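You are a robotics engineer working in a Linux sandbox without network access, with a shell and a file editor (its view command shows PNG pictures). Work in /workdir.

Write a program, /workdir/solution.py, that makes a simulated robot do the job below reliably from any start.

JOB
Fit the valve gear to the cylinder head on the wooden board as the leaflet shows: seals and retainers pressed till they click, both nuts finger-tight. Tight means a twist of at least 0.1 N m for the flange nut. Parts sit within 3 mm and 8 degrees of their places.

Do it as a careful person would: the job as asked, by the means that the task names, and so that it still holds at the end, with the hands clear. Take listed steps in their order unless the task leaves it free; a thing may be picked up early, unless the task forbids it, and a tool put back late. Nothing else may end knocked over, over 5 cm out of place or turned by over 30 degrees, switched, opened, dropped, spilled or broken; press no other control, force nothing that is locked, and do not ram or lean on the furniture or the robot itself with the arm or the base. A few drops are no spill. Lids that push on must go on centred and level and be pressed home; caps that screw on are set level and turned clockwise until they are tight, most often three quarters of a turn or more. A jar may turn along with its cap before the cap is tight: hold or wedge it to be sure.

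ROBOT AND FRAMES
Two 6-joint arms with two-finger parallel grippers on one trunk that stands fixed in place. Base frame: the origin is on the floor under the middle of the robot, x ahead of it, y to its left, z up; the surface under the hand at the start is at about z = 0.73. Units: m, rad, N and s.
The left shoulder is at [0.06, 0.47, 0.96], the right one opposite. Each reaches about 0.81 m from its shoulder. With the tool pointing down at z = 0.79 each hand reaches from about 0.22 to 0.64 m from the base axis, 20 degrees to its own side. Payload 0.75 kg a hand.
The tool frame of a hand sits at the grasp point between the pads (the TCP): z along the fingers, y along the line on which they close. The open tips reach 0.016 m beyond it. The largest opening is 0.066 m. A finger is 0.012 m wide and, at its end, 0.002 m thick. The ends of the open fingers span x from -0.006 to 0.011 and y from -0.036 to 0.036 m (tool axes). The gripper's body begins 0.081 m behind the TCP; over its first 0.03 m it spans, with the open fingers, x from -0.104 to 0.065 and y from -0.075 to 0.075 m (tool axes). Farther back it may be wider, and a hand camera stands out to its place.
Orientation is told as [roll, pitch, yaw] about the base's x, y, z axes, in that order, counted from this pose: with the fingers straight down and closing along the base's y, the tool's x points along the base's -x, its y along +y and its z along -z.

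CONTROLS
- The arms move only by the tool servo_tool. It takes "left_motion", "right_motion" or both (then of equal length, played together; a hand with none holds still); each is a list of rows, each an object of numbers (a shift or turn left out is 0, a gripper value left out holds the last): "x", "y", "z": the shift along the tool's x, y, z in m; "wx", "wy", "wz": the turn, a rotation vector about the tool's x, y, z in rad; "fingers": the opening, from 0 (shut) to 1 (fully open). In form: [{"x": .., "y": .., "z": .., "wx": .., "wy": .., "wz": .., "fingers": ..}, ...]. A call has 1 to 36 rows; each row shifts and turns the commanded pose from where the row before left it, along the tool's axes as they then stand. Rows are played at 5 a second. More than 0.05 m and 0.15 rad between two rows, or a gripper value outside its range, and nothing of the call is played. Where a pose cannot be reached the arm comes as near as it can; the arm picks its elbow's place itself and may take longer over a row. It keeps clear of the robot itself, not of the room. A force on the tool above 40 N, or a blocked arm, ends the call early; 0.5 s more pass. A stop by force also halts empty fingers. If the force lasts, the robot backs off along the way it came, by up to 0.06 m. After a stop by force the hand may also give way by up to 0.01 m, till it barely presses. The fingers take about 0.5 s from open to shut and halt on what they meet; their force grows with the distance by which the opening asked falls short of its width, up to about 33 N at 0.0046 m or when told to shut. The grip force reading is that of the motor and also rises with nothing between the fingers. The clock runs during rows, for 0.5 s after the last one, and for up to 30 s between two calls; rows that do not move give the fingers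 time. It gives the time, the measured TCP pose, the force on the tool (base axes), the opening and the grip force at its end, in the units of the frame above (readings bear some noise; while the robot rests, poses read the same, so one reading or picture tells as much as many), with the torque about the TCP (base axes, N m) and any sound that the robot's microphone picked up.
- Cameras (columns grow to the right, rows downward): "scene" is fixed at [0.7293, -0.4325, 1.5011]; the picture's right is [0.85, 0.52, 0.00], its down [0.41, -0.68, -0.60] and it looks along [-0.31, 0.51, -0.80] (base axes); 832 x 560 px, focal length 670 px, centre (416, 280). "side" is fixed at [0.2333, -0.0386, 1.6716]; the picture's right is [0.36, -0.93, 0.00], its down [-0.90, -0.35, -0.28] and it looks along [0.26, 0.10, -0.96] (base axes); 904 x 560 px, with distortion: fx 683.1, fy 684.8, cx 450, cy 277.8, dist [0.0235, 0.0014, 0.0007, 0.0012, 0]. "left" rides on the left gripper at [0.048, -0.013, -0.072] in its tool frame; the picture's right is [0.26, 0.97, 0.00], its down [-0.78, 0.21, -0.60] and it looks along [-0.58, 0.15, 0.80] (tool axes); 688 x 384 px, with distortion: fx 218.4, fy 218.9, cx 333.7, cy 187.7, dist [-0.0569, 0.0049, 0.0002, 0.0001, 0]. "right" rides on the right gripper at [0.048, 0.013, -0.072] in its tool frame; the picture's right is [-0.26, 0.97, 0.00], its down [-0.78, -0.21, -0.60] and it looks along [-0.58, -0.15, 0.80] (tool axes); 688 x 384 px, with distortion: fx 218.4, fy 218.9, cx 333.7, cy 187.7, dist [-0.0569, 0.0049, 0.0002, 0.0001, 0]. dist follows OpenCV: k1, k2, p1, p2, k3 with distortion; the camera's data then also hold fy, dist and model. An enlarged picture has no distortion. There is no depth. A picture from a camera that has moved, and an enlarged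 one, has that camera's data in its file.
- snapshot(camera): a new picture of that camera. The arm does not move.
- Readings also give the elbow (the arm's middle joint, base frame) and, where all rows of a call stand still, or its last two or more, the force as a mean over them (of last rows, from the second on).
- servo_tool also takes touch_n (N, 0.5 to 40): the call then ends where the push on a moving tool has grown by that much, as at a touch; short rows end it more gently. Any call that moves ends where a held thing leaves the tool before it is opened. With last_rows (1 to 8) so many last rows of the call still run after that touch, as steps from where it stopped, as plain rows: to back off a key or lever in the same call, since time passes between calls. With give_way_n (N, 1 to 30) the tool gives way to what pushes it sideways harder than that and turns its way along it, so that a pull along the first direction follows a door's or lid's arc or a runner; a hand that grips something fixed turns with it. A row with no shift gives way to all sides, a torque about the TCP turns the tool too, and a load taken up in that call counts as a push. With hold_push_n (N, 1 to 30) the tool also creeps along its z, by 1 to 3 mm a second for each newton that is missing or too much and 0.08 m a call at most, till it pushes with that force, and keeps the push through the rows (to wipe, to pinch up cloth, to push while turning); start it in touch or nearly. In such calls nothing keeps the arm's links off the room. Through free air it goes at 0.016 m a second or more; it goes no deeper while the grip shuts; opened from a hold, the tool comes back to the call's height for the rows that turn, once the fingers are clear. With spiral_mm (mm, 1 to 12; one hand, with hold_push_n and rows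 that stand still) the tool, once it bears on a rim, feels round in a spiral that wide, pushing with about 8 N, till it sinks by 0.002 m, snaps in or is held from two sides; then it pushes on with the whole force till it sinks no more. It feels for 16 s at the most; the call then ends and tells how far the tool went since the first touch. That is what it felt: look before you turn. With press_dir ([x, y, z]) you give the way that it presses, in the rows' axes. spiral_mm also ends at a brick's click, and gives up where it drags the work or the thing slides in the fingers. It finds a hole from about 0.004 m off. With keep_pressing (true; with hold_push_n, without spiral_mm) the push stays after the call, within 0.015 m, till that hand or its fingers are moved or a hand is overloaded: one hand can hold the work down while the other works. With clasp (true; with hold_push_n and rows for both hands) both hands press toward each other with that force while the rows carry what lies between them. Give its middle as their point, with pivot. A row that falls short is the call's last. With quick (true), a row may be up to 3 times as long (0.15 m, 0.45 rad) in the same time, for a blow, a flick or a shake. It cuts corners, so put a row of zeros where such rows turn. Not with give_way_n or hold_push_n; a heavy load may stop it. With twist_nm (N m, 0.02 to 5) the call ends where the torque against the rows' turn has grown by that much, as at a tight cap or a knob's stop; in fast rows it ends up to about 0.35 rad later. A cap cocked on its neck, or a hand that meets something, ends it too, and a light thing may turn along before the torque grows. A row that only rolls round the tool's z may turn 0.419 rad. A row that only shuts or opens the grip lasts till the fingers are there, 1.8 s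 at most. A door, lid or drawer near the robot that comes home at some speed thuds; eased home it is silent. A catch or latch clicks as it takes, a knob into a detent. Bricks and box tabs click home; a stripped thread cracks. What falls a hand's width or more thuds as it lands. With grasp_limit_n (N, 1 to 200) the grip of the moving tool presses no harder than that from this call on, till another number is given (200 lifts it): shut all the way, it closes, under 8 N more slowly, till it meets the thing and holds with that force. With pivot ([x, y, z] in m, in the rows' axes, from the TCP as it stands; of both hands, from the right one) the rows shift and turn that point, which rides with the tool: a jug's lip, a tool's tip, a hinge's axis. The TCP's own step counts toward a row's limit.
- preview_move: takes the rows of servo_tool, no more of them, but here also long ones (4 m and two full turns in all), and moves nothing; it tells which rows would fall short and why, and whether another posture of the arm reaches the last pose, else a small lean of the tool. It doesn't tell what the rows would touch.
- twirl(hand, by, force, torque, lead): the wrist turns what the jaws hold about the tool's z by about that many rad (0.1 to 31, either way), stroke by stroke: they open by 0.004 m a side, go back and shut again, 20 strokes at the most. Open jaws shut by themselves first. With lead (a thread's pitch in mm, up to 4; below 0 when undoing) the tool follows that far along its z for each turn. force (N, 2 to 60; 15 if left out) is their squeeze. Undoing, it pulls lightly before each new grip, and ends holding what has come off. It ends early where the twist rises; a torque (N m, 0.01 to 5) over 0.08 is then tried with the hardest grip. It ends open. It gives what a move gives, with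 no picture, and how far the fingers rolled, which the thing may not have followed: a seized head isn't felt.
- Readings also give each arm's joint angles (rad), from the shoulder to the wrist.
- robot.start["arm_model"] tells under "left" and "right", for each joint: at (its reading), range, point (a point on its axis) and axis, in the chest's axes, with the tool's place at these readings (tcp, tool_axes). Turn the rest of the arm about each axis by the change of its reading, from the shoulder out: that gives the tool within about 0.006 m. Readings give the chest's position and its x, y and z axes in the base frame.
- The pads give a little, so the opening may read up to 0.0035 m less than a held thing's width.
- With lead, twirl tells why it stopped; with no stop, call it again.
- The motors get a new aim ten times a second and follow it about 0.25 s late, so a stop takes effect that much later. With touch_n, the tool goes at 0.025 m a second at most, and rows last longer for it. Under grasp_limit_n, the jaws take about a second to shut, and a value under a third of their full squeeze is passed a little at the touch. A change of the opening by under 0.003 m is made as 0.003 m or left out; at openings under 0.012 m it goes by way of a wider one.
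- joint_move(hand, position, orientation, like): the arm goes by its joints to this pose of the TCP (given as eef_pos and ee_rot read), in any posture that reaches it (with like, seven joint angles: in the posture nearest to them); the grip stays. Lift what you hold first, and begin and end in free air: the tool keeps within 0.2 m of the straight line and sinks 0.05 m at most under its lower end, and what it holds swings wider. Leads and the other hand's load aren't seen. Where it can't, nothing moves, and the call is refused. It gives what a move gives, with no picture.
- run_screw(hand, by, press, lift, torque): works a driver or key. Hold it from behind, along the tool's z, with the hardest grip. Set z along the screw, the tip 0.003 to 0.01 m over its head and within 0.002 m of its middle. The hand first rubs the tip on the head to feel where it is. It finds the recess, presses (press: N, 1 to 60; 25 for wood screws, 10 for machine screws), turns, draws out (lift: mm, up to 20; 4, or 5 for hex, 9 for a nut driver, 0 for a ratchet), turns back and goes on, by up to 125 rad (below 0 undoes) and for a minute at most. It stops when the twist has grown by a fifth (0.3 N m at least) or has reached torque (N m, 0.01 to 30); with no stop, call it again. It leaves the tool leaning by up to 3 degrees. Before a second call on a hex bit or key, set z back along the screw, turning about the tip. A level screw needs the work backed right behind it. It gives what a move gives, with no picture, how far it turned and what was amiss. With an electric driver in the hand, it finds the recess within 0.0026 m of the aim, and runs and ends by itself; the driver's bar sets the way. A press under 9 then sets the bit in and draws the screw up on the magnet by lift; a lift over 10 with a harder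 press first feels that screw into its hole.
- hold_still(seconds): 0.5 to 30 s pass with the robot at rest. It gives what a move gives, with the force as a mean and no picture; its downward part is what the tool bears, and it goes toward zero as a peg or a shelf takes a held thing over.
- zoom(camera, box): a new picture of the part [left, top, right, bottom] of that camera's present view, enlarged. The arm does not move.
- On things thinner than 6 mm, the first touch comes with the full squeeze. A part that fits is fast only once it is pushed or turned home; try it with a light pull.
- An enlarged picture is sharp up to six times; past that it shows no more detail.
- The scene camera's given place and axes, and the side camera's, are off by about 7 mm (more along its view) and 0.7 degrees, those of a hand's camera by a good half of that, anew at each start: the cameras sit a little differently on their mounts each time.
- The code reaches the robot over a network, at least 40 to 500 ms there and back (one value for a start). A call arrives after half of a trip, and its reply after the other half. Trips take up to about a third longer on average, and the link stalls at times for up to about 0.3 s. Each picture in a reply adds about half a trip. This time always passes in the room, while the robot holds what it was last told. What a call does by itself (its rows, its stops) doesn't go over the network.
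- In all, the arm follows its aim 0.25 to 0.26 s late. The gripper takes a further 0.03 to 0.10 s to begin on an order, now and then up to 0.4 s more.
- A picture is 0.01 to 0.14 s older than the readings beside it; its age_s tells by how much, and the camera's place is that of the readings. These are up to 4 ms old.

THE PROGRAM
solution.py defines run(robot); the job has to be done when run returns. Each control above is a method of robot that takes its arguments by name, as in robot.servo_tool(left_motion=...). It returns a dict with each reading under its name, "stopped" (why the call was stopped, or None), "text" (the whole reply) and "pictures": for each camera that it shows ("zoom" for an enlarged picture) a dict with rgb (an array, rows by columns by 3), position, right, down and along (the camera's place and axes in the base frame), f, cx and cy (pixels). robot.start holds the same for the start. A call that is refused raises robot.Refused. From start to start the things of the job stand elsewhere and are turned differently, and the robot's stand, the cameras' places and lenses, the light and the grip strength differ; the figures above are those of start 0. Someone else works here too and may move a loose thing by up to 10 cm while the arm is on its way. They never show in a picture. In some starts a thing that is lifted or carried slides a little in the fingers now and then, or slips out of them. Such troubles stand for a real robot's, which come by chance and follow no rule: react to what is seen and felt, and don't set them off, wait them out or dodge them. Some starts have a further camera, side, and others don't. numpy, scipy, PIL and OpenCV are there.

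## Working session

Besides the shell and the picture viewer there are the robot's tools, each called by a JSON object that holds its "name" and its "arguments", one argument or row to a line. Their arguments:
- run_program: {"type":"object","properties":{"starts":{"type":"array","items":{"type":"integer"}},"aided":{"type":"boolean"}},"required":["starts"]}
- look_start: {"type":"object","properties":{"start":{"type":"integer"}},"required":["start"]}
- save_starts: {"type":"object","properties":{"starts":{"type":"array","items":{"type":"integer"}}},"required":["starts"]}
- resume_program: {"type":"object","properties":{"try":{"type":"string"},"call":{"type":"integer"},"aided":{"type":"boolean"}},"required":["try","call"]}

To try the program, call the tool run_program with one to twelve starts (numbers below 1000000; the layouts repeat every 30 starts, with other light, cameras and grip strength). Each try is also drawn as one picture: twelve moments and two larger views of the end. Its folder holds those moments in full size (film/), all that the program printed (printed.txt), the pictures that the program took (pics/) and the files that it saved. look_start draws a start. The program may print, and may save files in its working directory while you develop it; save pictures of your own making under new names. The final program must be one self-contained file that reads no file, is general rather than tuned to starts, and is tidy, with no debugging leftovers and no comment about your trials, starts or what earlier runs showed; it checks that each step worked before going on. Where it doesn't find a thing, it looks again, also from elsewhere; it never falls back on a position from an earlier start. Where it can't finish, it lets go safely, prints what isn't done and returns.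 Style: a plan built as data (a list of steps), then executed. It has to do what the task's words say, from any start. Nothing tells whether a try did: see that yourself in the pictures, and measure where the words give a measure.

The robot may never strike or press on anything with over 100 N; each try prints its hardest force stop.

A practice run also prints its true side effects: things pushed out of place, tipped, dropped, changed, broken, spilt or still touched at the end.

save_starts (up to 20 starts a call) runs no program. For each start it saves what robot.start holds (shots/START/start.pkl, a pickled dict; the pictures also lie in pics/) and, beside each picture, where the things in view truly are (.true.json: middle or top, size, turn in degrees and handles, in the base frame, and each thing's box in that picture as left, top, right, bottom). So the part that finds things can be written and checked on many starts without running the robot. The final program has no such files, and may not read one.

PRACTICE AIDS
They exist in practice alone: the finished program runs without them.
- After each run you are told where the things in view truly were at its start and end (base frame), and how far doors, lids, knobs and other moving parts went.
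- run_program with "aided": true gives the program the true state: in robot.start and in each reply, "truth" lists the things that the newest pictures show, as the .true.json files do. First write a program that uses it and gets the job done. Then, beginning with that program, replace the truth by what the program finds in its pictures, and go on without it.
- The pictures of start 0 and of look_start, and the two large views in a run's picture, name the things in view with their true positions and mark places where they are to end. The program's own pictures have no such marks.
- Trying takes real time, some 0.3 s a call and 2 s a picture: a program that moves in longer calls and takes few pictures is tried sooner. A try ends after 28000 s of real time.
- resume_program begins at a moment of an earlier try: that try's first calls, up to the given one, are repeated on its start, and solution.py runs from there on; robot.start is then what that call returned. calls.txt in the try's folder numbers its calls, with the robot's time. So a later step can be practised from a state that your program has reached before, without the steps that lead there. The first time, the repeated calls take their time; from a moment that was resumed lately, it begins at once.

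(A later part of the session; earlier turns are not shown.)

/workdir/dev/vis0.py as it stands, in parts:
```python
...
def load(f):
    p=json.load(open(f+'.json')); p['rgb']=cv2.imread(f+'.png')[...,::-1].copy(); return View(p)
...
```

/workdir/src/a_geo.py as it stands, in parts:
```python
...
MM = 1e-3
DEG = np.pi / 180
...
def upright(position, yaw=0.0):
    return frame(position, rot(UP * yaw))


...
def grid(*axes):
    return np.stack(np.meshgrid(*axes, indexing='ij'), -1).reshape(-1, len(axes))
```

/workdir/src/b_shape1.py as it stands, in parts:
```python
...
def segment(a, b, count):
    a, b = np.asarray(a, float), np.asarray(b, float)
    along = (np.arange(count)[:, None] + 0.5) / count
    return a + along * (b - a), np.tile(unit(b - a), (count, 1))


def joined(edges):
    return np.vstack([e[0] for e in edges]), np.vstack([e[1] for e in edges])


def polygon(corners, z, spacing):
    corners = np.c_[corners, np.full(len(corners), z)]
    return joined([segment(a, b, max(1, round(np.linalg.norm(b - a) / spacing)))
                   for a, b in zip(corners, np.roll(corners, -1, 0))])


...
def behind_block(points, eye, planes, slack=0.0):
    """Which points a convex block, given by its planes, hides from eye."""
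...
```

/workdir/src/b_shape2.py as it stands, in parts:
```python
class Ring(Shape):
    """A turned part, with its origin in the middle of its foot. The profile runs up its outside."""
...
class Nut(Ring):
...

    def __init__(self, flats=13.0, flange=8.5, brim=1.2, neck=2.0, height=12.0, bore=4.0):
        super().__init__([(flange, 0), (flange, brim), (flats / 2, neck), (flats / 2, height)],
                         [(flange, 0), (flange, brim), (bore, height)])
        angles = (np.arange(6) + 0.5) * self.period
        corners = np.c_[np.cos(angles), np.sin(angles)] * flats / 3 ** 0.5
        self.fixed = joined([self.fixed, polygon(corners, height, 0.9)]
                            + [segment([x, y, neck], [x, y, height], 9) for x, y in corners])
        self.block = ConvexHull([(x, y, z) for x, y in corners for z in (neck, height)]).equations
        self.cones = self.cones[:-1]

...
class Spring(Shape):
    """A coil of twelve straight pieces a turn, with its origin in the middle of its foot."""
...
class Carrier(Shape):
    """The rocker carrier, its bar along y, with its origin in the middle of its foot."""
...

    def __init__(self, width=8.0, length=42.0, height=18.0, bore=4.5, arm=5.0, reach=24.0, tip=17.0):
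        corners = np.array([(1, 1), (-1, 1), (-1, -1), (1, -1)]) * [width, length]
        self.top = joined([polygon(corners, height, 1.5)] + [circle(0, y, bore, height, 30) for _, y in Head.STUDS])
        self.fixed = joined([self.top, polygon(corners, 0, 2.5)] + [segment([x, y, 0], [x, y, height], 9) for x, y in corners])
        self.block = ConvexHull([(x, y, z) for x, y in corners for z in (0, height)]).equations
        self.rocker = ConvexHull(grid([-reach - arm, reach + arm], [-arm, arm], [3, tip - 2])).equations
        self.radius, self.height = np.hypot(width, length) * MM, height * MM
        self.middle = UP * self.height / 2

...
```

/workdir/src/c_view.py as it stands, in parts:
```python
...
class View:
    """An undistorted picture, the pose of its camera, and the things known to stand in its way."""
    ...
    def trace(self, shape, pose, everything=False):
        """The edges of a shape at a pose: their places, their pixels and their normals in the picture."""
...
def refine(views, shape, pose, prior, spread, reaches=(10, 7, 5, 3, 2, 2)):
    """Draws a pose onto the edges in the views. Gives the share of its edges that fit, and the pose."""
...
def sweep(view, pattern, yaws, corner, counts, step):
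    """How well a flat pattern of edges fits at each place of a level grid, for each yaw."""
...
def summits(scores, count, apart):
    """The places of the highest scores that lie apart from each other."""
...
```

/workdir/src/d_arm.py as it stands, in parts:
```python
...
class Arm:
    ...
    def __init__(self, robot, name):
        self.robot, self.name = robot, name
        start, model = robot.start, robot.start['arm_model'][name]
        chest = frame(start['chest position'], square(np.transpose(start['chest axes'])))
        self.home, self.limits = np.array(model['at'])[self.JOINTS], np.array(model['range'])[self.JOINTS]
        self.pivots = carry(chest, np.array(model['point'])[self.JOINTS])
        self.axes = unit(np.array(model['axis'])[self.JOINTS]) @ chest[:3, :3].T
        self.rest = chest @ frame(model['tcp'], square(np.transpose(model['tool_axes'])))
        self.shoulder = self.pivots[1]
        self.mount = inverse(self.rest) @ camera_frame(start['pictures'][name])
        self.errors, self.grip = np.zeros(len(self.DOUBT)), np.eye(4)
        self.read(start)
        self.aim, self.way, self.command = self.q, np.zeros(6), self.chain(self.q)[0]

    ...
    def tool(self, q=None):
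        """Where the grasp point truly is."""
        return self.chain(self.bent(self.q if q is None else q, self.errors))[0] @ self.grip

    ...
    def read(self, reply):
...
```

```bash
cd /workdir; cat src/f_cell.py dev/lib.py dev/hook.py dev/e8.py dev/mk.sh dev/t18.py dev/t15.py
```

```text
# ---------------------------------------------------------------- finding things

class Bench:
    """The robot and what it knows of the things before it."""

    def __init__(self, robot):
        self.robot = robot
        self.arms = [Arm(robot, name) for name in ('left', 'right')]
        self.fixed = [name for name in ('scene', 'side') if name in robot.start['pictures']]
        self.head, self.head_pose, self.sightings = Head(), None, []

    def park(self, arm):
        heading = -np.sign(arm.shoulder[1]) * 25 * DEG
        place = arm.shoulder + [0.27 * np.cos(heading), 0.27 * np.sin(heading), 0.04]
        arm.move(arm.swing(arm.joints_for(frame(place, leaning(heading, 10 * DEG)))))

    def fixed_view(self, name, point, radius):
        picture = zoom(self.robot, name, camera_frame(self.robot.start['pictures'][name]), point, radius)
        return View(picture, camera_frame(picture))

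    def head_guesses(self, pose, eye, wide):
        middle = carry(pose, self.head.middle)
        sight = unit(middle - eye)
        side = unit(np.cross(UP, sight))
        steps = (-1, 0, 1) if wide else (0,)
        return [shifted(turned(pose, middle, 0.07 * (a * sight + b * side + c * np.cross(sight, side))), d * 0.011 * sight)
                for a, b, c, d in grid(steps, steps, steps, (-1, 0, 1))]

    def find_head(self):
        """Searches the table for the rim of the head, and checks each likely place from close by."""
        corner, counts, step = np.array([0.25, -0.45, TABLE + 0.012 + Head.HEIGHT * MM]), (340, 600), 0.0015
        middle, yaws = corner + [0.28, 0.45, 0], np.arange(0, 360, 8) * DEG
        lookers = [lambda p, r, name=name: self.fixed_view(name, p, r) for name in self.fixed]
        for look in lookers + [arm.look for arm in self.arms]:
            scores = sweep(look(middle, 1.0), self.head.flat, yaws, corner, counts, step)
            for i, j in summits(scores.max(0), 4, 20):
                guess = upright(corner + [i * step, j * step, 0], yaws[scores[:, i, j].argmax()])
                view = look(carry(guess, self.head.middle), 0.085)
                guesses = [nudged(guess, np.r_[0, 0, 0, UP * a * DEG]) for a in (-4, 0, 4)]
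                score, pose = locate([view], self.head, guesses, 0.012, [0.015] * 3 + [0.05] * 3, 0.0012)
                if score > 0.33:
                    self.head_pose = upright(pose[:3, 3], yaw_of(pose))
                    return
        raise Trouble('the cylinder head was not found')

    def adjust(self):
        """Fits both arms' errors and the head's pose to all the sightings of the head."""
        size, rough = len(Arm.DOUBT), np.r_[self.rough_head[:2, 3], TABLE + 0.068, yaw_of(self.rough_head)]
        doubt = np.r_[Arm.DOUBT, Arm.DOUBT, 0.03, 0.03, 0.01, 0.1]
        middle = frame(self.head.middle)

        def misfits(x):
            x = x * doubt
            head = upright(rough[:3] + x[-4:-1], rough[3] + x[-1]) @ middle
            rows = [difference(self.arms[k].camera(q, x[k * size:(k + 1) * size]) @ seen @ middle, head)
                    for k, q, seen in self.sightings]
            return np.array(rows) / ([0.00015] * 3 + [0.0012] * 3)

        x = np.r_[self.arms[0].errors, self.arms[1].errors, self.head_pose[:3, 3] - rough[:3], 0] / doubt
        x = least_squares(lambda x: np.r_[misfits(x).ravel(), x], x, method='lm', xtol=1e-4, ftol=1e-4).x
        for k, arm in enumerate(self.arms):
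            arm.errors = (x * doubt)[k * size:(k + 1) * size]
        self.head_pose = upright(rough[:3] + (x * doubt)[-4:-1], rough[3] + x[-1] * doubt[-1])
        return np.abs(misfits(x)).max(1)

    def calibrate(self):
        """Each hand looks at the head from several sides, which shows the errors of its readings."""
        self.rough_head = self.head_pose
        stations = ((0, 15, 0, 150), (0, 32, 0, 115), (-30, 40, 0, 120), (30, 40, 0, 120), (15, 25, 25, 130),
                    (-15, 25, -25, 130), (-35, 50, 0, 150), (25, 50, 0, 150), (0, 8, 0, 180))
        for k, arm in enumerate(self.arms):
            for swivel, tilt, roll, distance in stations:
                middle = carry(self.head_pose, self.head.middle)
                heading = arm.heading_to(middle)
                axes = leaning(heading + swivel * DEG, tilt * DEG) @ rot(UP * roll * DEG)
                back = -axes[:, 2] * distance * MM
                for extra in (0, 0.02, 0.04, 0.06, 0.08):
                    q = arm.joints_for(frame(middle + back - extra * rot(UP * heading)[:, 0], axes))
                    if q is not None and q[2] > 0.6 and q[4] > 0.15:
                        break
                else:
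                    continue
                arm.move(arm.swing(q), fingers=1.0)
                view = arm.look(middle, 0.075)
                few = sum(entry[0] == k for entry in self.sightings) < 3
                score, pose = locate([view], self.head, self.head_guesses(self.head_pose, view.eye, few),
                                     0.035 if few else 0.012, [0.015] * 3 + [0.06] * 3, 0.0012, best=5)
                print('cal', arm.name, extra, q.round(2), round(score, 2), (difference(pose, self.head_pose) * 1e3).round(1))
                if score > 0.4:
                    self.sightings.append((k, arm.q, inverse(view.pose) @ pose))
                    self.adjust()
            self.park(arm)
        print(self.adjust().round(1), self.head_pose[:3, 3], yaw_of(self.head_pose))


import glob,pickle,time,json,sys,os
exec(''.join(open(f).read() for f in sorted(glob.glob('/workdir/src/[a-z]_*.py'))))
np.set_printoptions(precision=4,suppress=True,linewidth=200)
def draw(v,P,scale=1,im=None,col=(0,0,255),g=1.):
    if im is None: im=cv2.resize((255*(v.image[...,::-1]/255)**g).astype(np.uint8),None,fx=scale,fy=scale,interpolation=cv2.INTER_CUBIC)
    for u in (v.project(P)+.5)*scale-.5:
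        if np.abs(u).max()<5000: cv2.circle(im,(int(round(u[0]*8)),int(round(u[1]*8))),7,col,-1,cv2.LINE_AA,3)
    return im
def mont(ims,cols,out,w=None):
    if w: ims=[cv2.resize(i,(w,int(i.shape[0]*w/i.shape[1])),interpolation=cv2.INTER_AREA) for i in ims]
    h=max(i.shape[0] for i in ims); W=max(i.shape[1] for i in ims); ims=[np.pad(i,((0,h-i.shape[0]),(0,W-i.shape[1]),(0,0))) for i in ims]
    while len(ims)%cols: ims.append(ims[0]*0)
    cv2.imwrite(out,np.vstack([np.hstack(ims[i:i+cols]) for i in range(0,len(ims),cols)]))
def label(im,t): cv2.putText(im,str(t),(3,16),0,.55,(0,255,255),1,cv2.LINE_AA); return im
import pickle, time
np.set_printoptions(precision=4, suppress=True, linewidth=200)
LOG=[]
def keep(tag,view,**kw):
    LOG.append(dict(tag=tag,pic=dict(rgb=view.image.astype(np.uint8),f=view.f,cx=view.centre[0]+.5,cy=view.centre[1]+.5),pose=view.pose,**kw))
def dump(**kw): pickle.dump(dict(LOG=LOG,**kw),open('log.pkl','wb'))
def run(robot):
    B=Bench(robot); L,R=B.arms
    try:
        for a in B.arms: B.park(a)
        t=time.process_time(); B.find_head(); print(B.head_pose[:3,3],yaw_of(B.head_pose),time.process_time()-t); B.calibrate(); print(time.process_time()-t)
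        def go(a,T,f=None):
            q=a.joints_for(T)
            if q is None or q[4]<.1: print('unreach',T[:3,3]); return False
            a.move(a.swing(q),f); return True
        for a,sg in((L,1),(R,-1)):
            parts=dict(seat=(.479,.112,.752,.017),seal=(.479,.16,.748,.01),nut=(.479,.205,.748,.012),inner=(.536,.112,.759,.022),outer=(.536,.165,.759,.024),retainer=(.597,.108,.748,.017))
            if sg<0: parts['carrier']=(.595,.183,.751,.04)
            for P,t in(((.48,.015+sg*.17,.90),5),((.47,.015+sg*.2,.87),15)):
                go(a,frame(P,leaning(-sg*.5,t*DEG))); keep('over',a.look(np.array([.53,.015+sg*.16,.75]),.11),h=a.name,q=a.q,w=a.width)
            for name,(x,y,z,r) in parts.items():
                P=np.array([x,.015+sg*y,z]); h=a.heading_to(P)
                for da,t,d in((0,22,.075),(sg*35,38,.085),(-sg*25,35,.085)):
                    A=leaning(h+da*DEG,t*DEG)
                    if name in('seat','inner','retainer') and da*sg<0: d=.095
                    if go(a,frame(P-A[:,2]*d+[0,0,.005],A)): keep(name,a.look(P,r),h=a.name,q=a.q,P=P,w=a.width)
            go(a,frame([.42,.015+sg*.22,.87],leaning(-sg*.4,.3)))
            for f in(1,.7,.45,.25,.05):
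                a.play([{'fingers':f}]+[{'x':0.}]*3)
                for r,z in((.06,-.02),(.028,.005)): keep('finger',a.look(carry(a.tool(),[0,0,z]),r),h=a.name,q=a.q,w=a.width,tool=a.tool())
            a.move(a.line(shifted(a.tool(),[0,0,.08])),1.); B.park(a)
        P=np.array([.42,.05,.90])
        go(R,frame([.37,-.09,.93],leaning(.9,.55)),1.)
        for az,t,roll in((-50,20,0),(-50,20,45),(-50,20,90),(-50,20,135),(-50,20,-45),(-50,20,-90),(-50,20,-135)):
            if go(L,frame(P+[0,.04,0],leaning(az*DEG,t*DEG)@rot(UP*roll*DEG)),.45):
                for r,z in((.13,-.06),(.06,-.025)): keep('hand',R.look(carry(L.tool(),[0,0,z]),r),tool=L.tool(),w=L.width)
                for c in B.fixed: keep('handfix',B.fixed_view(c,carry(L.tool(),[0,0,-.05]),.1),tool=L.tool(),w=L.width)
    finally:
        dump(head=B.head_pose,errors=[a.errors for a in B.arms],start=robot.start,sight=B.sightings)
#!/bin/bash
cd /workdir; cat src/[a-y]_*.py dev/hook.py dev/$1.py > solution.py; python3 -m pyflakes solution.py 2>/dev/null; python3 -c "import ast;ast.parse(open('solution.py').read())"
from lib import *
class Fi(Shape):
    def __init__(s,m,w):
        E=[]; s.blocks=[]; L=36
        for sg in(-1,1):
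            y=sg*(w/2/MM+m['g']); z=m['z']
            a0,b0,c0=[m['xa'],y,z],[m['xb'],y,z],[m['xb'],y+sg*m['t'],z]; d0=[m['xa'],y+sg*m['t'],z]
            yi=y+sg*m['ki']*L; yo=yi+sg*(m['t']+m['kt']*L)
            a1,b1,c1,d1=[m['xa']-m['ka']*L,yi,z-L],[m['xb']+m['kb']*L,yi,z-L],[m['xb']+m['kb']*L,yo,z-L],[m['xa']-m['ka']*L,yo,z-L]
            E+=[segment(a0,a1,30),segment(a0,b0,14),segment(b0,c0,3),segment(c0,c1,30),segment(b0,b1,30)]
            s.blocks.append(ConvexHull([a0,b0,c0,d0,a1,b1,c1,d1]).equations)
        s.fixed=joined(E)
    def outline(s,eye): return s.fixed
    def hides(s,P,eye): return behind_block(P,eye,s.blocks[0],.1)|behind_block(P,eye,s.blocks[1],.1)
G=[]
for r in('012_start12','012_start5'):
    D=pickle.load(open(f'/workdir/runs/{r}/log.pkl','rb'))
    for h in('left','right'):
        L=[l for l in D['LOG'] if l['tag']=='finger' and l['h']==h][1::2]; G.append(dict(v=[(View(l['pic'],inverse(l['tool'])@l['pose']),l['w']) for l in L],T=np.eye(4))); print(r,h,G[-1]['v'][0][0].eye*1e3,[l['w'] for l in L])
m=dict(g=0,z=15.8,xa=-2,xb=8,t=1.5,ka=.36,kb=.198,kt=.345,ki=.1); sig=dict(g=1,z=3,xa=3,xb=3,t=1,ka=.1,kb=.1,kt=.1,ki=.1); keys=list(m); k=len(m)
for L in(16,12,10,8,6,5,4,3,2,2,2):
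    n=k+6*len(G); A=np.zeros((n,n)); b=np.zeros(n); A[:k,:k]=np.diag([1/sig[x]**2 for x in keys]); sc=[]
    for gi,g in enumerate(G):
        o=k+6*gi; W=np.diag([1/.001**2]*3+[1/.005**2]*3); A[o:o+6,o:o+6]+=W; b[o:o+6]-=W@difference(g['T'],np.eye(4)); T=g['T']
        for v,w in g['v']:
            S=Fi(m,w); eye=carry(inverse(T),v.eye)/MM; P0=S.fixed[0]; ok=~S.hides(P0,eye)&v.shows(carry(T,P0*MM))
            P,u,nn=v.trace(S,T); d,wt=v.match(u,nn,L); sc.append((wt*np.exp(-d*d/2)).mean()); wt=wt**3/(1+(d/(L*.35))**2)**2/(L/2)**2; pull=v.pull(P,nn); J=np.zeros((len(P),n))
            for j,x in enumerate(keys): J[:,j]=(((Fi(dict(m,**{x:m[x]+1e-4}),w).fixed[0]-P0)[ok]*MM@T[:3,:3].T)*pull).sum(1)/1e-4
            J[:,o:o+6]=np.c_[pull,np.cross(P-T[:3,3],pull)]; A+=J.T@(wt[:,None]*J); b+=J.T@(wt*d)
    x=np.linalg.solve(A,b)
    for j,e in zip(keys,x): m[j]+=e
    for gi,g in enumerate(G): g['T']=nudged(g['T'],x[k+6*gi:k+6*gi+6])
print(np.mean(sc),{k:round(float(v),3) for k,v in m.items()}); [print(difference(g['T'],np.eye(4))*1e3) for g in G]
mont([draw(v,v.trace(Fi(m,w),g['T'])[0],1,g=.5) for g in(G[0],G[3]) for v,w in g['v'][::2]],3,'/workdir/v/a.png')
D=pickle.load(open('/workdir/runs/012_start12/log.pkl','rb')); ims=[]
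for l in [l for l in D['LOG'] if l['tag']=='hand'][1::2]:
    v=View(l['pic'],l['pose']); ims.append(draw(v,carry(l['tool']@G[0]['T'],Fi(m,l['w']).fixed[0]*MM),1,g=.45))
ims=[draw(v,v.trace(Fi(m,w),g['T'])[0],1,g=.5) for g in(G[3],) for v,w in g['v'][2::2]]+ims
mont(ims,3,'/workdir/v/a.png')
from lib import *
D=pickle.load(open(f'/workdir/runs/{sys.argv[1]}/log.pkl','rb')); tags=sys.argv[2].split(','); 
ims=[]
for i,l in enumerate(D['LOG']):
    if l['tag'] in tags:
        im=(255*(l['pic']['rgb'][...,::-1]/255.)**.7).astype(np.uint8)
        if len(sys.argv)>5: w=im.shape[1]; c=int(sys.argv[5]); im=im[:,w//2-c//2:w//2+c//2].copy()
        ims.append(label(im,f"{i} {l['tag']} {l.get('h','')}"))
mont(ims,int(sys.argv[3]),'/workdir/v/a.png',int(sys.argv[4]))
```

View /workdir/start0/pics/000_scene.png

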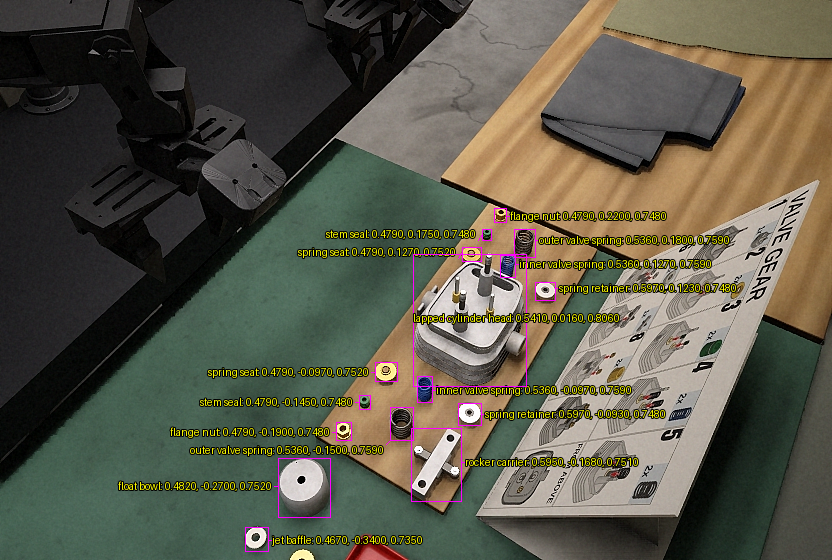

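```bash
cd /workdir/dev; python3 t15.py 012_start12 over 2 688; cat ../shots/0/pics/000_scene.true.json | head -c 5000
```

```text
{"time_s": 0.0, "things": [{"name": "spring seat", "centre": [0.479, 0.127, 0.752], "size": [0.028, 0.026, 0.005], "yaw": -90.0, "tilt": 0, "foot_top_z": [0.75, 0.755], "box": [462, 247, 481, 261]}, {"name": "inner valve spring", "centre": [0.536, 0.127, 0.759], "size": [0.019, 0.018, 0.034], "yaw": -90.0, "tilt": 0, "foot_top_z": [0.742, 0.776], "box": [500, 255, 515, 277]}, {"name": "outer valve spring", "centre": [0.536, 0.18, 0.759], "size": [0.027, 0.026, 0.034], "yaw": -90.0, "tilt": 0, "foot_top_z": [0.742, 0.776], "box": [514, 229, 535, 257]}, {"name": "spring seat", "centre": [0.479, -0.097, 0.752], "size": [0.028, 0.026, 0.005], "yaw": -90.0, "tilt": 0, "foot_top_z": [0.75, 0.755], "box": [375, 362, 397, 381]}, {"name": "inner valve spring", "centre": [0.536, -0.097, 0.759], "size": [0.019, 0.018, 0.034], "yaw": -90.0, "tilt": 0, "foot_top_z": [0.742, 0.776], "box": [417, 376, 432, 402]}, {"name": "outer valve spring", "centre": [0.536, -0.15, 0.759], "size": [0.027, 0.026, 0.034], "yaw": -90.0, "tilt": 0, "foot_top_z": [0.742, 0.776], "box": [390, 407, 413, 440]}, {"name": "rocker carrier", "centre": [0.595, -0.168, 0.751], "size": [0.084, 0.059, 0.018], "yaw": -90.0, "tilt": 0, "foot_top_z": [0.742, 0.76], "box": [411, 428, 461, 501]}, {"name": "stem seal", "centre": [0.479, 0.175, 0.748], "size": [0.013, 0.012, 0.012], "yaw": -90.0, "tilt": 0, "foot_top_z": [0.742, 0.754], "box": [482, 229, 491, 240]}, {"name": "spring retainer", "centre": [0.597, 0.123, 0.748], "size": [0.027, 0.026, 0.012], "yaw": -90.0, "tilt": 0, "foot_top_z": [0.742, 0.753], "box": [535, 282, 555, 300]}, {"name": "flange nut", "centre": [0.479, 0.22, 0.748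], "size": [0.018, 0.017, 0.012], "yaw": -90.0, "tilt": 0, "foot_top_z": [0.742, 0.754], "box": [494, 208, 506, 222]}, {"name": "stem seal", "centre": [0.479, -0.145, 0.748], "size": [0.013, 0.012, 0.012], "yaw": -90.0, "tilt": 0, "foot_top_z": [0.742, 0.754], "box": [359, 395, 370, 409]}, {"name": "spring retainer", "centre": [0.597, -0.093, 0.748], "size": [0.027, 0.026, 0.012], "yaw": -90.0, "tilt": 0, "foot_top_z": [0.742, 0.753], "box": [458, 403, 481, 425]}, {"name": "flange nut", "centre": [0.479, -0.19, 0.748], "size": [0.018, 0.017, 0.012], "yaw": -90.0, "tilt": 0, "foot_top_z": [0.742, 0.754], "box": [336, 422, 351, 440]}, {"name": "float bowl", "centre": [0.482, -0.27, 0.752], "size": [0.054, 0.054, 0.044], "yaw": -90.0, "tilt": 0, "foot_top_z": [0.73, 0.774], "box": [278, 458, 330, 517]}, {"name": "lapped cylinder head", "centre": [0.541, 0.016, 0.806], "size": [0.146, 0.143, 0.128], "yaw": -90.0, "tilt": 0, "foot_top_z": [0.742, 0.87], "box": [413, 254, 526, 386]}, {"name": "jet baffle", "centre": [0.467, -0.34, 0.735], "size": [0.023, 0.022, 0.01], "yaw": -90.0, "tilt": 0, "foot_top_z": [0.73, 0.74], "box": [245, 527, 268, 551]}]}
```

View /workdir/v/a.png

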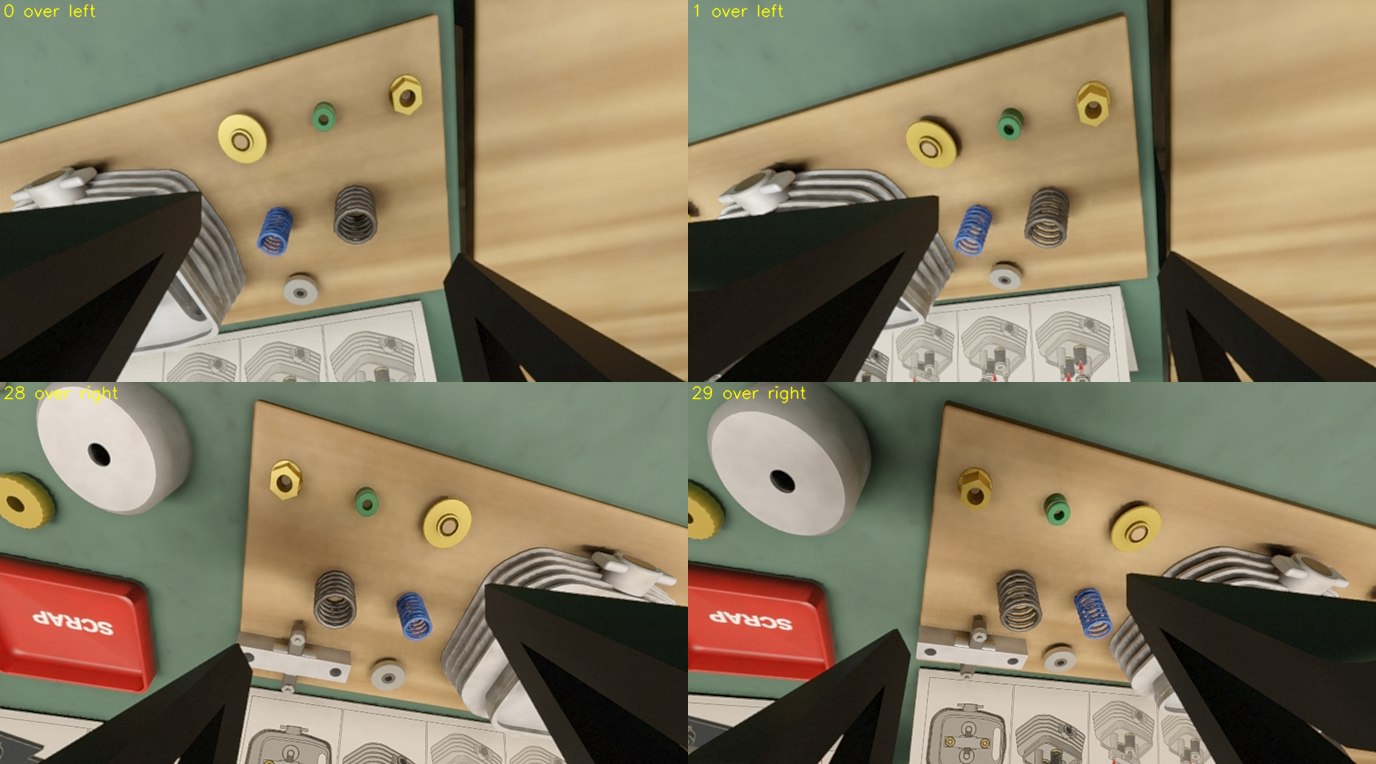

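```bash
cd /workdir/dev; python3 t15.py 012_start12 seat,retainer,carrier,seal 7 230 400
```

```text
(no output)
```

View /workdir/v/a.png

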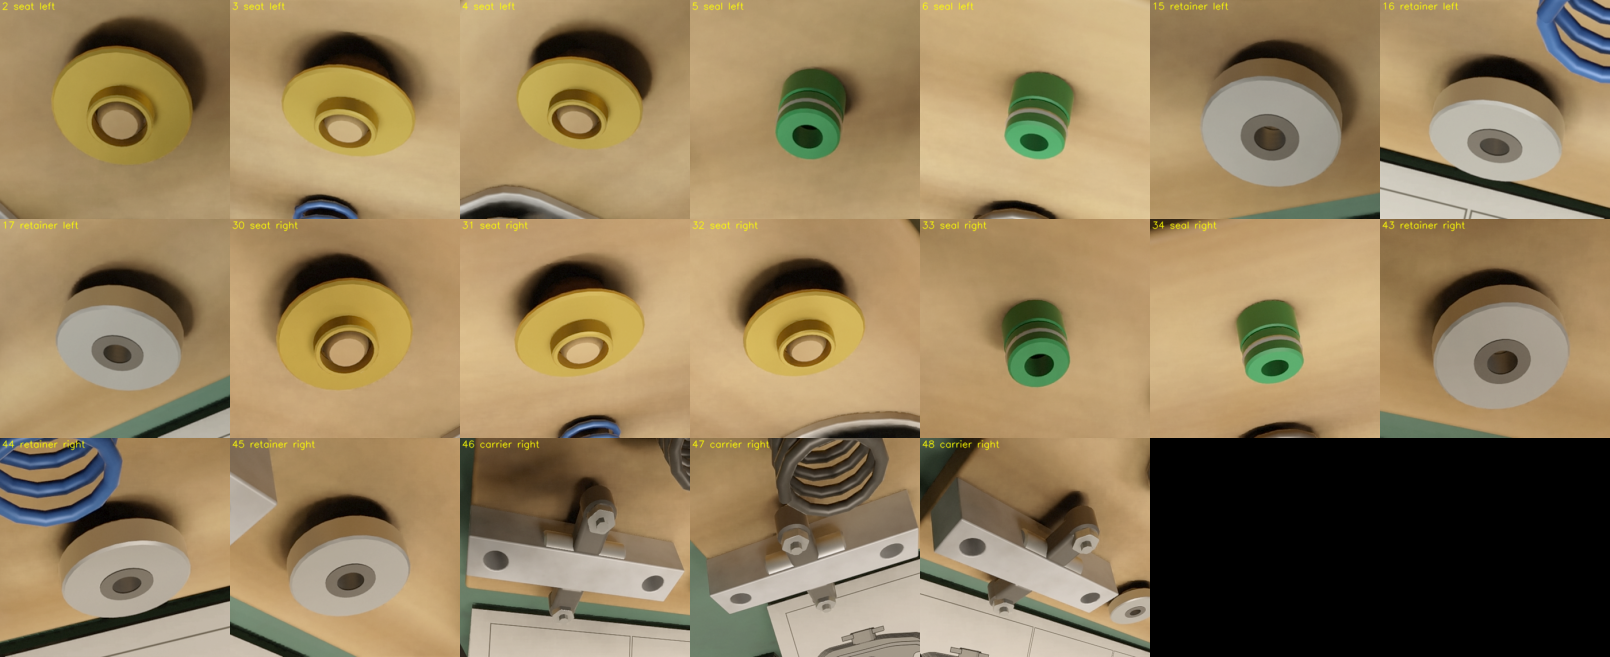

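```bash
cd /workdir; python3 - <<'E'
import re
s=open('src/b_shape2.py').read()
s=s.replace("flats=13.0, flange=8.5, brim=1.2, neck=2.0, height=12.0, bore=4.0","flats=14.13, flange=8.98, brim=0.98, neck=2.0, height=12.1, bore=4.3")
s=s.replace("width=8.0, length=42.0, height=18.0, bore=4.5, arm=5.0, reach=24.0, tip=17.0","width=8.98, length=41.9, height=18.06, bore=4.46, arm=5.0, reach=24.0, tip=17.0")
s=s.rstrip('\n')+'''


class Fingers(Shape):
    """The two fingers at an opening, in the frame of the tool."""
    CORNER = np.array([7.94, 0, 15.77])

    def __init__(self, opening):
        self.opening, edges, self.blocks = opening / MM, [], []
        for side in (-1, 1):
            tip, middle, root = (self.section(side, back) for back in (0, 36, 75))
            edges += [segment(tip[k], middle[k], 30) for k in range(3)] + [segment(tip[0], tip[1], 14)]
            self.blocks.append(ConvexHull(np.vstack([tip, root])).equations)
        self.fixed = joined(edges)

    def section(self, side, back):
        inner = self.opening / 2 + 0.097 * back
        outer = inner + 1.64 + 0.352 * back
        rear, front = -2.02 - 0.355 * back, self.CORNER[0] + 0.194 * back
        return np.c_[[rear, front, front, rear], side * np.array([inner, inner, outer, outer]), [self.CORNER[2] - back] * 4]

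    def outline(self, eye):
        return self.fixed

    def hides(self, points, eye, slack=0.1):
        return behind_block(points, eye, self.blocks[0], slack) | behind_block(points, eye, self.blocks[1], slack)

    def skin(self):
        """Points all over the fingers, and over the face of the gripper's body."""
        points = [grid(np.linspace(-104, 65, 18), np.linspace(-75, 75, 16), [-81])]
        for side in (-1, 1):
            for back in np.r_[0:20:2.5, 20:76:5]:
                corners = self.section(side, back)
                points += [corners, polygon(corners[:, :2], corners[0, 2], 5.0)[0]]
            points.append(grid(np.linspace(-28, 30, 8), side * (self.opening / 2 + np.array([4, 18, 32])), [-40, -55, -70]))
        return np.vstack(points) * MM


'''
open('src/b_shape2.py','w').write(s)
import pickle
D=pickle.load(open('runs/012_start12/log.pkl','rb'))
print([(l['h'],l['w']) for l in D['LOG'] if l['tag']=='finger'][::2])
print(D['start']['arm_model']['left']['range'], D['start'].keys())
print(D['start']['text'][-1500:])
E
cat runs/012_start12/calls.txt | sed -n 1,12p; cat dev/e7.py | head -60
```

```text
[('left', 0.0659), ('left', 0.046), ('left', 0.03), ('left', 0.0172), ('left', 0.0039), ('right', 0.0659), ('right', 0.046), ('right', 0.03), ('right', 0.0172), ('right', 0.0039)]
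[[-3.05433, 3.05433], [-1.81514, 1.22173], [0.0, 0.0], [0.03491, 3.10669], [-3.05433, 3.05433], [-1.8326, 2.19911], [-3.05433, 3.05433]] dict_keys(['stopped', 'text', 't', 'left_eef_pos', 'left_ee_rot', 'left_contact_force', 'left_ft_torque', 'left_grip_width', 'left_grip_force', 'left_joint angles', 'left_elbow', 'right_eef_pos', 'right_ee_rot', 'right_contact_force', 'right_ft_torque', 'right_grip_width', 'right_grip_force', 'right_joint angles', 'right_elbow', 'chest position', 'chest axes', 'pictures', 'arm_model'])
t: 0.0
left_eef_pos: [0.3312, 0.1254, 1.0416]
left_ee_rot: [0.01, 0.007, 0.0]
left_contact_force: [0.4, 1.1, -0.8]
left_ft_torque: [-0.05, 0.0, 0.06]
left_grip_width: 0.0659
left_grip_force: 0.1
left_joint angles: [0.904, 0.284, 0.0, 1.253, 0.0, 1.618, 0.902]
left_elbow: [0.147, 0.359, 1.2311]
right_eef_pos: [0.3149, -0.1629, 1.0983]
right_ee_rot: [-0.009, 0.005, 0.002]
right_contact_force: [-0.4, -0.4, -0.4]
right_ft_torque: [0.03, 0.0, -0.02]
right_grip_width: 0.0659
right_grip_force: 0.1
right_joint angles: [0.88, 0.155, 0.0, 1.244, -0.002, 1.752, 0.876]
right_elbow: [0.1269, -0.3889, 1.2471]
chest position: [0.0, -0.0002, 0.96]
chest axes: [[1.0, 0.0004, 0.0], [-0.0004, 1.0, 0.0], [0.0, 0.0, 1.0]]
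1 3.0 s servo_tool
2 6.1 s servo_tool
3 6.2 s zoom
4 7.4 s zoom
5 7.8 s zoom
6 12.2 s servo_tool
7 12.3 s zoom
8 15.5 s servo_tool
9 15.7 s zoom
10 19.7 s servo_tool
11 19.8 s zoom
12 26.3 s servo_tool
def run(robot):
    A={h:Arm(robot,h) for h in('left','right')}; rng=np.random.default_rng(2); LOG=[]; Z=np.array([0,0,1.])
    def play(f,tag):
        kw={h+'_motion':f(a) for h,a in A.items()}; n=max(map(len,kw.values()))
        r=robot.servo_tool(**{k:v+[{'x':0.}]*(n-len(v)) for k,v in kw.items()})
        for h,a in A.items():
            a.read(r); a.err=a.p-a.goal; LOG.append(dict(h=h,tag=tag,err=a.err,dq=a.q-a.aim,rad=a.rad,dir=a.dir.copy(),trim=a.trim.copy(),t=r['t']))
    for rep in range(5):
      for P,(step,gain,delta,dead) in enumerate(((.0025,.6,1,0),(.0025,.6,.002,0),(.004,.6,.002,0),(.0025,.8,.0005,.0003),(.0015,.6,.002,0))):
        for h,a in A.items():
            a.delta=.002
            sg=1 if h=='left' else -1; a.P=np.array([.52,.015+sg*.13,.90])+rng.uniform(-.015,.015,3); az=-sg*rng.uniform(.4,.9); a.T=tool(az,rng.uniform(.5,.65))
            a.rad=np.r_[(a.P-[.06,sg*.47,0])[:2],0]; a.rad/=np.linalg.norm(a.rad); a.tan=np.cross(Z,a.rad); a.goal=a.P; a.off=np.zeros(3)
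        play(lambda a:a.line(a.P+.03*Z,a.T)+a.line(a.P,a.T,.008),(P,0))
        for i in range(1,9):
            for a in A.values():
                a.delta=delta; a.off-=gain*a.err*[1,1,0]*(np.hypot(*a.err[:2])>dead); a.goal=a.P-i*step*Z
            play(lambda a:a.line(a.goal+a.off,a.T),(P,i))
    pickle.dump(LOG,open('log.pkl','wb'))
```

```bash
cd /workdir/dev; python3 t15.py 012_start12 hand 5 330
```

```text
(no output)
```

View /workdir/v/a.png

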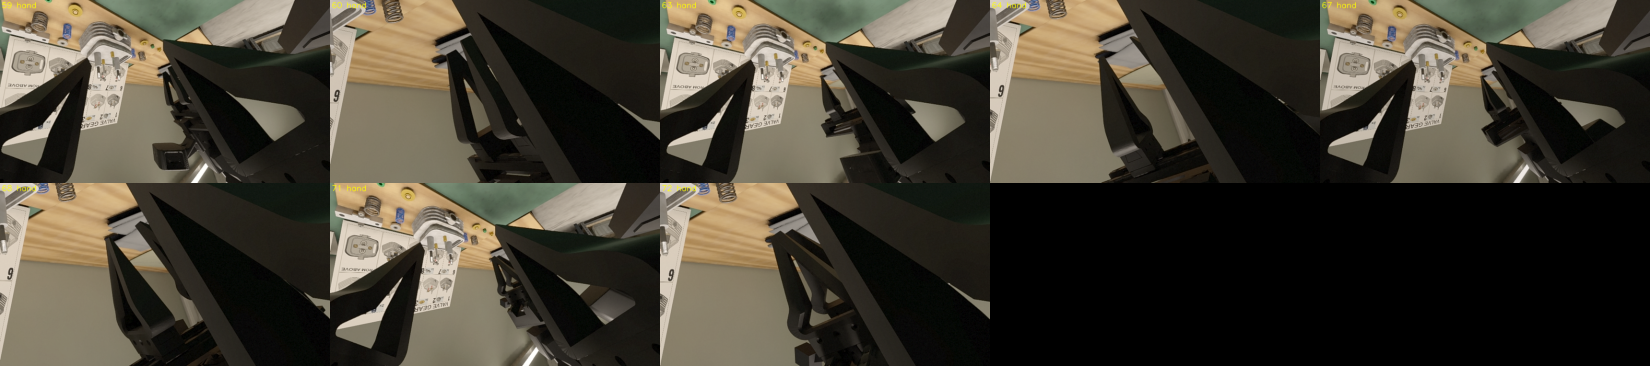

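```bash
cd /workdir; cat > src/e_kit.py <<'E'
# ---------------------------------------------------------------- the parts

SEAT = Ring([(13.87, 0), (13.87, 0.7), (13.2, 1.8), (6.54, 1.8), (6.54, 4.6), (6.2, 4.95)],
            [(13.87, 0.4), (6.54, 1.8), (6.54, 4.6), (5.41, 4.95)])
SEAL = Ring([(6.33, 0), (6.33, 5.76), (6.19, 5.76), (6.19, 11.43), (5.5, 12)],
            [(6.33, 0), (6.33, 5.76), (6.33, 8.65), (6.33, 9.69), (6.19, 11.43), (2.9, 12)])
RETAINER = Ring([(6, 0), (6, 5.82), (13.5, 5.82), (13.5, 10.89), (13.02, 11.5)],
                [(13.5, 5.82), (13.5, 10.89), (13.02, 11.5), (5.69, 11.5), (2.98, 11.5)])
INNER = Spring(8.41, 1.0, (0, 0.75, 7.25, 8), (1, 2.2, 31.8, 33))
OUTER = Spring(12.0, 1.5, (0, 0.75, 5.25, 6), (1.5, 3.3, 30.7, 32.5))
NUT, CARRIER = Nut(), Carrier()


E
cat > dev/t19.py <<'E'
from lib import *
K=dict(seat=(SEAT,8,[(.479,.127),(.479,-.097)]),seal=(SEAL,0,[(.479,.175),(.479,-.145)]),ret=(RETAINER,0,[(.597,.123),(.597,-.093)]),inner=(INNER,0,[(.536,.127),(.536,-.097)]),outer=(OUTER,0,[(.536,.18),(.536,-.15)]),nut=(NUT,0,[(.479,.22),(.479,-.19)]),car=(CARRIER,0,[(.595,-.168)]))
def whole(view,shape,yaws,corner,counts,step):
    "match full outline as seen in the middle, on the flattened picture"
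    pass
for r in('012_start12','012_start5'):
    D=pickle.load(open(f'/workdir/runs/{r}/log.pkl','rb')); H=D['head']; board=H[2,3]-.056; off=H[:2,3]-[.54,.015]
    for l in [l for l in D['LOG'] if l['tag']=='over'][::2]:
        v=View(l['pic'],l['pose']); sg=1 if l['h']=='left' else -1
        for n,(S,lev,tr) in K.items():
            t=time.time(); step=.0007; corner=np.array([.42,.015+(.04 if sg>0 else -.36),board+lev*MM]); counts=(330,460)
            yaws=np.arange(0,180,5)*DEG if S is CARRIER else [0]
            sc=sweep(v,S.top,yaws,corner,counts,step); out=[]
            for i,j in summits(sc.max(0),6,6):
                P=corner+[i*step,j*step,0]; y0=yaws[sc[:,i,j].argmax()]
                G=[upright(P,y) for y in ([y0] if S is CARRIER or not S.period else np.arange(0,S.period,S.period/(4 if S is NUT else 8)))]
                s,T=max((refine([v],S,g,g,[.002,.002,.0005,.005,.005,.2],(4,3,2,2)) for g in G),key=lambda e:e[0])
                e=min(np.linalg.norm(T[:2,3]-off-t_) for t_ in tr)
                out.append(f"{'*' if e<.004 else ' '}{sc[:,i,j].max():.2f}/{s:.2f}")
            print(r[-2:],l['h'][0],f'{n:6}',' '.join(out),round(time.time()-t,1))
E
cd dev; python3 t19.py
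```

```text
12 l seat   *0.72/0.48  0.67/0.33  0.60/0.34  0.58/0.27  0.50/0.38  0.34/0.23 0.1
12 l seal    0.65/0.46  0.64/0.29 *0.62/0.56  0.52/0.45  0.35/0.36  0.29/0.42 0.2
12 l ret     0.72/0.57 *0.68/0.59  0.45/0.49  0.34/0.44  0.30/0.34  0.29/0.19 0.1
12 l inner  *0.69/0.44  0.49/0.25  0.44/0.16  0.42/0.24  0.41/0.44  0.40/0.16 0.4
12 l outer  *0.64/0.53  0.50/0.20  0.41/0.23 *0.40/0.45  0.32/0.20  0.30/0.16 0.4
12 l nut    *0.81/0.66  0.78/0.23  0.74/0.27  0.51/0.32  0.39/0.28  0.34/0.43 0.2
12 l car     0.39/0.24  0.39/0.25  0.37/0.22  0.37/0.23  0.37/0.23  0.37/0.20 0.8
12 r seat   *0.70/0.47  0.66/0.36  0.61/0.27  0.61/0.24  0.53/0.11  0.53/0.38 0.1
12 r seal   *0.64/0.59  0.63/0.30  0.62/0.47  0.54/0.47  0.48/0.37  0.41/0.39 0.1
12 r ret     0.66/0.56 *0.64/0.61  0.55/0.40  0.47/0.56  0.38/0.48  0.35/0.31 0.1
12 r inner  *0.73/0.51  0.47/0.27  0.43/0.18  0.43/0.49  0.41/0.18  0.40/0.22 0.3
12 r outer  *0.60/0.58  0.49/0.21  0.46/0.19 *0.46/0.47  0.40/0.21  0.37/0.17 0.3
12 r nut     0.85/0.23  0.81/0.09  0.80/0.20 *0.80/0.65  0.78/0.26  0.72/0.30 0.1
12 r car    *0.61/0.69  0.42/0.29  0.40/0.49  0.39/0.28  0.39/0.19  0.38/0.51 0.6
t5 l seat   *0.69/0.47  0.68/0.30  0.61/0.29  0.59/0.23  0.46/0.28  0.39/0.33 0.1
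t5 l seal    0.64/0.27  0.63/0.45 *0.59/0.49  0.54/0.44  0.34/0.41  0.31/0.30 0.1
t5 l ret     0.73/0.57 *0.65/0.53  0.43/0.43  0.30/0.34  0.28/0.18  0.28/0.32 0.1
t5 l inner  *0.73/0.37  0.48/0.28  0.46/0.13  0.44/0.25  0.39/0.22  0.39/0.20 0.3
t5 l outer  *0.63/0.43  0.51/0.18  0.40/0.23  0.32/0.19 *0.32/0.37  0.32/0.14 0.5
t5 l nut    *0.82/0.65  0.77/0.21  0.77/0.26  0.50/0.29  0.40/0.36  0.38/0.33 0.2
t5 l car     0.40/0.25  0.39/0.23  0.39/0.26  0.38/0.23  0.38/0.22  0.38/0.23 0.6
t5 r seat   *0.68/0.50  0.68/0.31  0.65/0.27  0.60/0.25  0.55/0.09  0.53/0.37 0.2
t5 r seal    0.64/0.28 *0.63/0.54  0.62/0.43  0.57/0.46  0.48/0.36  0.45/0.23 0.1
t5 r ret     0.70/0.57 *0.61/0.54  0.43/0.37  0.42/0.48  0.31/0.44  0.28/0.30 0.1
t5 r inner  *0.76/0.45  0.46/0.27  0.46/0.15  0.41/0.23  0.39/0.24  0.38/0.16 0.3
t5 r outer  *0.55/0.49  0.48/0.22  0.39/0.19  0.38/0.24  0.37/0.20  0.35/0.41 0.3
t5 r nut     0.86/0.22  0.84/0.10 *0.83/0.66  0.77/0.23  0.76/0.26  0.67/0.39 0.2
t5 r car    *0.68/0.69  0.43/0.32  0.41/0.46  0.41/0.30  0.39/0.44  0.39/0.48 0.6
```

```bash
cd /workdir; cat > dev/t20.py <<'E'
from lib import *
K=dict(seat=(SEAT,8,[(.479,.127),(.479,-.097)]),nut=(NUT,0,[(.479,.22),(.479,-.19)]),seal=(SEAL,0,[(.479,.175),(.479,-.145)]),ret=(RETAINER,0,[(.597,.123),(.597,-.093)]),inner=(INNER,0,[(.536,.127),(.536,-.097)]),outer=(OUTER,0,[(.536,.18),(.536,-.15)]),car=(CARRIER,0,[(.595,-.168)]),board=(SEAL,0,[(.5,.2),(.5,-.12)]),mat=(SEAL,0,[(.43,.2),(.43,-.12)]))
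def col(v,S,T):
    P,u,n=v.trace(S,T)
    if len(u)<20: return None
    m=np.zeros(v.image.shape[:2],np.uint8); c=u.mean(0); cv2.fillConvexPoly(m,cv2.convexHull((c+(u-c)*.8).astype(np.int32)),1)
    x=v.image[m>0]; s=x.sum(1)+20; return np.median(np.c_[(x[:,0]-x[:,2])/s,(2*x[:,1]-x[:,0]-x[:,2])/s/1.73,s/3/100],0)
for r in('012_start12','012_start5'):
    D=pickle.load(open(f'/workdir/runs/{r}/log.pkl','rb')); H=D['head']; board=H[2,3]-.056; off=H[:2,3]-[.54,.015]
    for n,(S,lev,tr) in K.items():
        out=[]
        for l in [l for l in D['LOG'] if l['tag']=='over']:
            v=View(l['pic'],l['pose']); sg=1 if l['h']=='left' else -1
            c=col(v,S,upright(np.r_[off+tr[0 if sg>0 else -1],board+lev*MM]))
            if c is not None: out.append(str(c.round(2)))
        print(f'{n:6}',*out)
# colour casts of hand cameras over all starts: brightest near-grey
for k in range(30):
    s=pickle.load(open(f'/workdir/shots/{k}/start.pkl','rb')); im=s['pictures']['scene']['rgb'].astype(float)
    T=json.load(open(f'/workdir/shots/{k}/pics/000_scene.true.json'))['things']; o=[]
    for nm in('spring retainer','spring seat','stem seal','inner valve spring'):
        t=[t for t in T if t['name']==nm]
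        if t:
            l,t_,r_,b=t[-1]['box']; w,h=(r_-l)//4,(b-t_)//4; x=im[t_+h:b-h,l+w:r_-w].reshape(-1,3); s_=x.sum(1)+20; o.append(np.median(np.c_[(x[:,0]-x[:,2])/s_,(2*x[:,1]-x[:,0]-x[:,2])/s_/1.73,s_/300],0).round(2))
    print(k,*o)
E
cd dev; python3 t20.py
```

```text
seat   [0.23 0.08 1.69] [0.29 0.09 1.45] [0.29 0.08 1.51] [0.31 0.08 1.46]
nut    [0.28 0.08 1.09] [0.35 0.08 0.85] [0.28 0.06 1.13] [0.42 0.05 0.61]
seal   [0.   0.21 0.79] [0.   0.23 0.63] [0.1  0.19 0.66] [0.07 0.23 0.53]
ret    [0.04 0.01 1.54] [0.04 0.01 1.61] [0.07 0.01 1.49] [0.07 0.01 1.55]
inner  [-0.28 -0.07  0.62] [-0.21 -0.06  0.78] [-0.24 -0.06  0.61] [-0.18 -0.06  0.68]
outer  [0.1  0.01 0.45] [0.15 0.01 0.56] [0.13 0.   0.48] [0.17 0.   0.56]
car    [0.11 0.01 0.17] [0.12 0.   0.16] [0.06 0.   1.48] [0.07 0.   1.16]
board  [0.2  0.02 1.27] [0.21 0.02 1.19] [0.23 0.01 1.19] [0.21 0.01 1.38]
mat    [-0.01  0.1   0.78] [-0.01  0.1   0.76] [0.01 0.08 1.  ] [0.01 0.09 0.89]
seat   [0.27 0.07 1.32] [0.33 0.07 1.08] [0.28 0.09 1.23] [0.29 0.1  1.41]
nut    [0.33 0.06 0.73] [0.35 0.05 0.7 ] [0.24 0.08 1.47] [0.34 0.09 0.74]
seal   [0.09 0.19 0.52] [0.09 0.22 0.45] [-0.01  0.23  0.63] [0.   0.24 0.71]
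ret    [0.07 0.01 1.04] [0.08 0.01 1.07] [0.03 0.02 1.2 ] [0.03 0.02 1.5 ]
inner  [-0.28 -0.08  0.39] [-0.19 -0.07  0.56] [-0.28 -0.07  0.5 ] [-0.2  -0.06  0.69]
outer  [0.13 0.   0.3 ] [0.18 0.   0.4 ] [0.07 0.02 0.39] [0.11 0.02 0.57]
car    [0.06 0.01 0.74] [0.08 0.   0.22] [0.01 0.01 1.63] [0.01 0.01 1.79]
board  [0.24 0.01 0.87] [0.25 0.01 0.83] [0.21 0.03 0.9 ] [0.2  0.03 1.28]
mat    [-0.03  0.11  0.8 ] [-0.03  0.11  0.82]
0 [0.  0.  2.6] [0.17 0.06 1.95] [-0.    0.14  0.64] [-0.34 -0.09  0.63]
1 [0.07 0.01 0.69] [0.29 0.08 1.43] [0.01 0.21 0.66] [-0.17 -0.06  0.79]
2 [0.02 0.   1.62] [0.26 0.06 1.56] [-0.01  0.19  0.85] [-0.21 -0.06  0.92]
3 [0.02 0.02 1.44] [0.26 0.08 1.25] [-0.01  0.23  0.63] [-0.25 -0.06  0.63]
4 [0.05 0.01 1.41] [0.28 0.05 1.27] [0.   0.25 0.59] [-0.21 -0.06  0.61]
5 [0.03 0.01 1.37] [0.29 0.07 1.3 ] [0.   0.22 0.57] [-0.19 -0.06  0.72]
6 [0.01 0.01 1.07] [0.28 0.07 1.23] [0.   0.22 0.68] [-0.27 -0.06  0.78]
7 [0.04 0.01 1.85] [0.26 0.07 1.66] [0.   0.2  0.61] [-0.24 -0.07  0.73]
8 [0.03 0.   1.7 ] [0.27 0.07 1.54] [0.   0.21 0.74] [-0.23 -0.05  0.98]
9 [ 0.07 -0.    1.25] [0.29 0.05 1.32] [0.01 0.2  0.65] [-0.24 -0.08  0.71]
10 [0.03 0.01 0.88] [0.3  0.08 1.02] [0.01 0.22 0.62] [-0.24 -0.06  0.64]
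11 [0.01 0.   1.76] [0.23 0.07 1.59] [-0.03  0.18  1.11] [-0.31 -0.07  0.88]
12 [0.02 0.   2.52] [0.21 0.06 1.96] [0.02 0.16 0.89] [-0.24 -0.06  0.8 ]Traceback (most recent call last):
  File "/workdir/dev/t20.py", line 24, in <module>
    l,t_,r_,b=t[-1]['box']; w,h=(r_-l)//4,(b-t_)//4; x=im[t_+h:b-h,l+w:r_-w].reshape(-1,3); s_=x.sum(1)+20; o.append(np.median(np.c_[(x[:,0]-x[:,2])/s_,(2*x[:,1]-x[:,0]-x[:,2])/s_/1.73,s_/300],0).round(2))
              ~~~~~^^^^^^^
KeyError: 'box'
```

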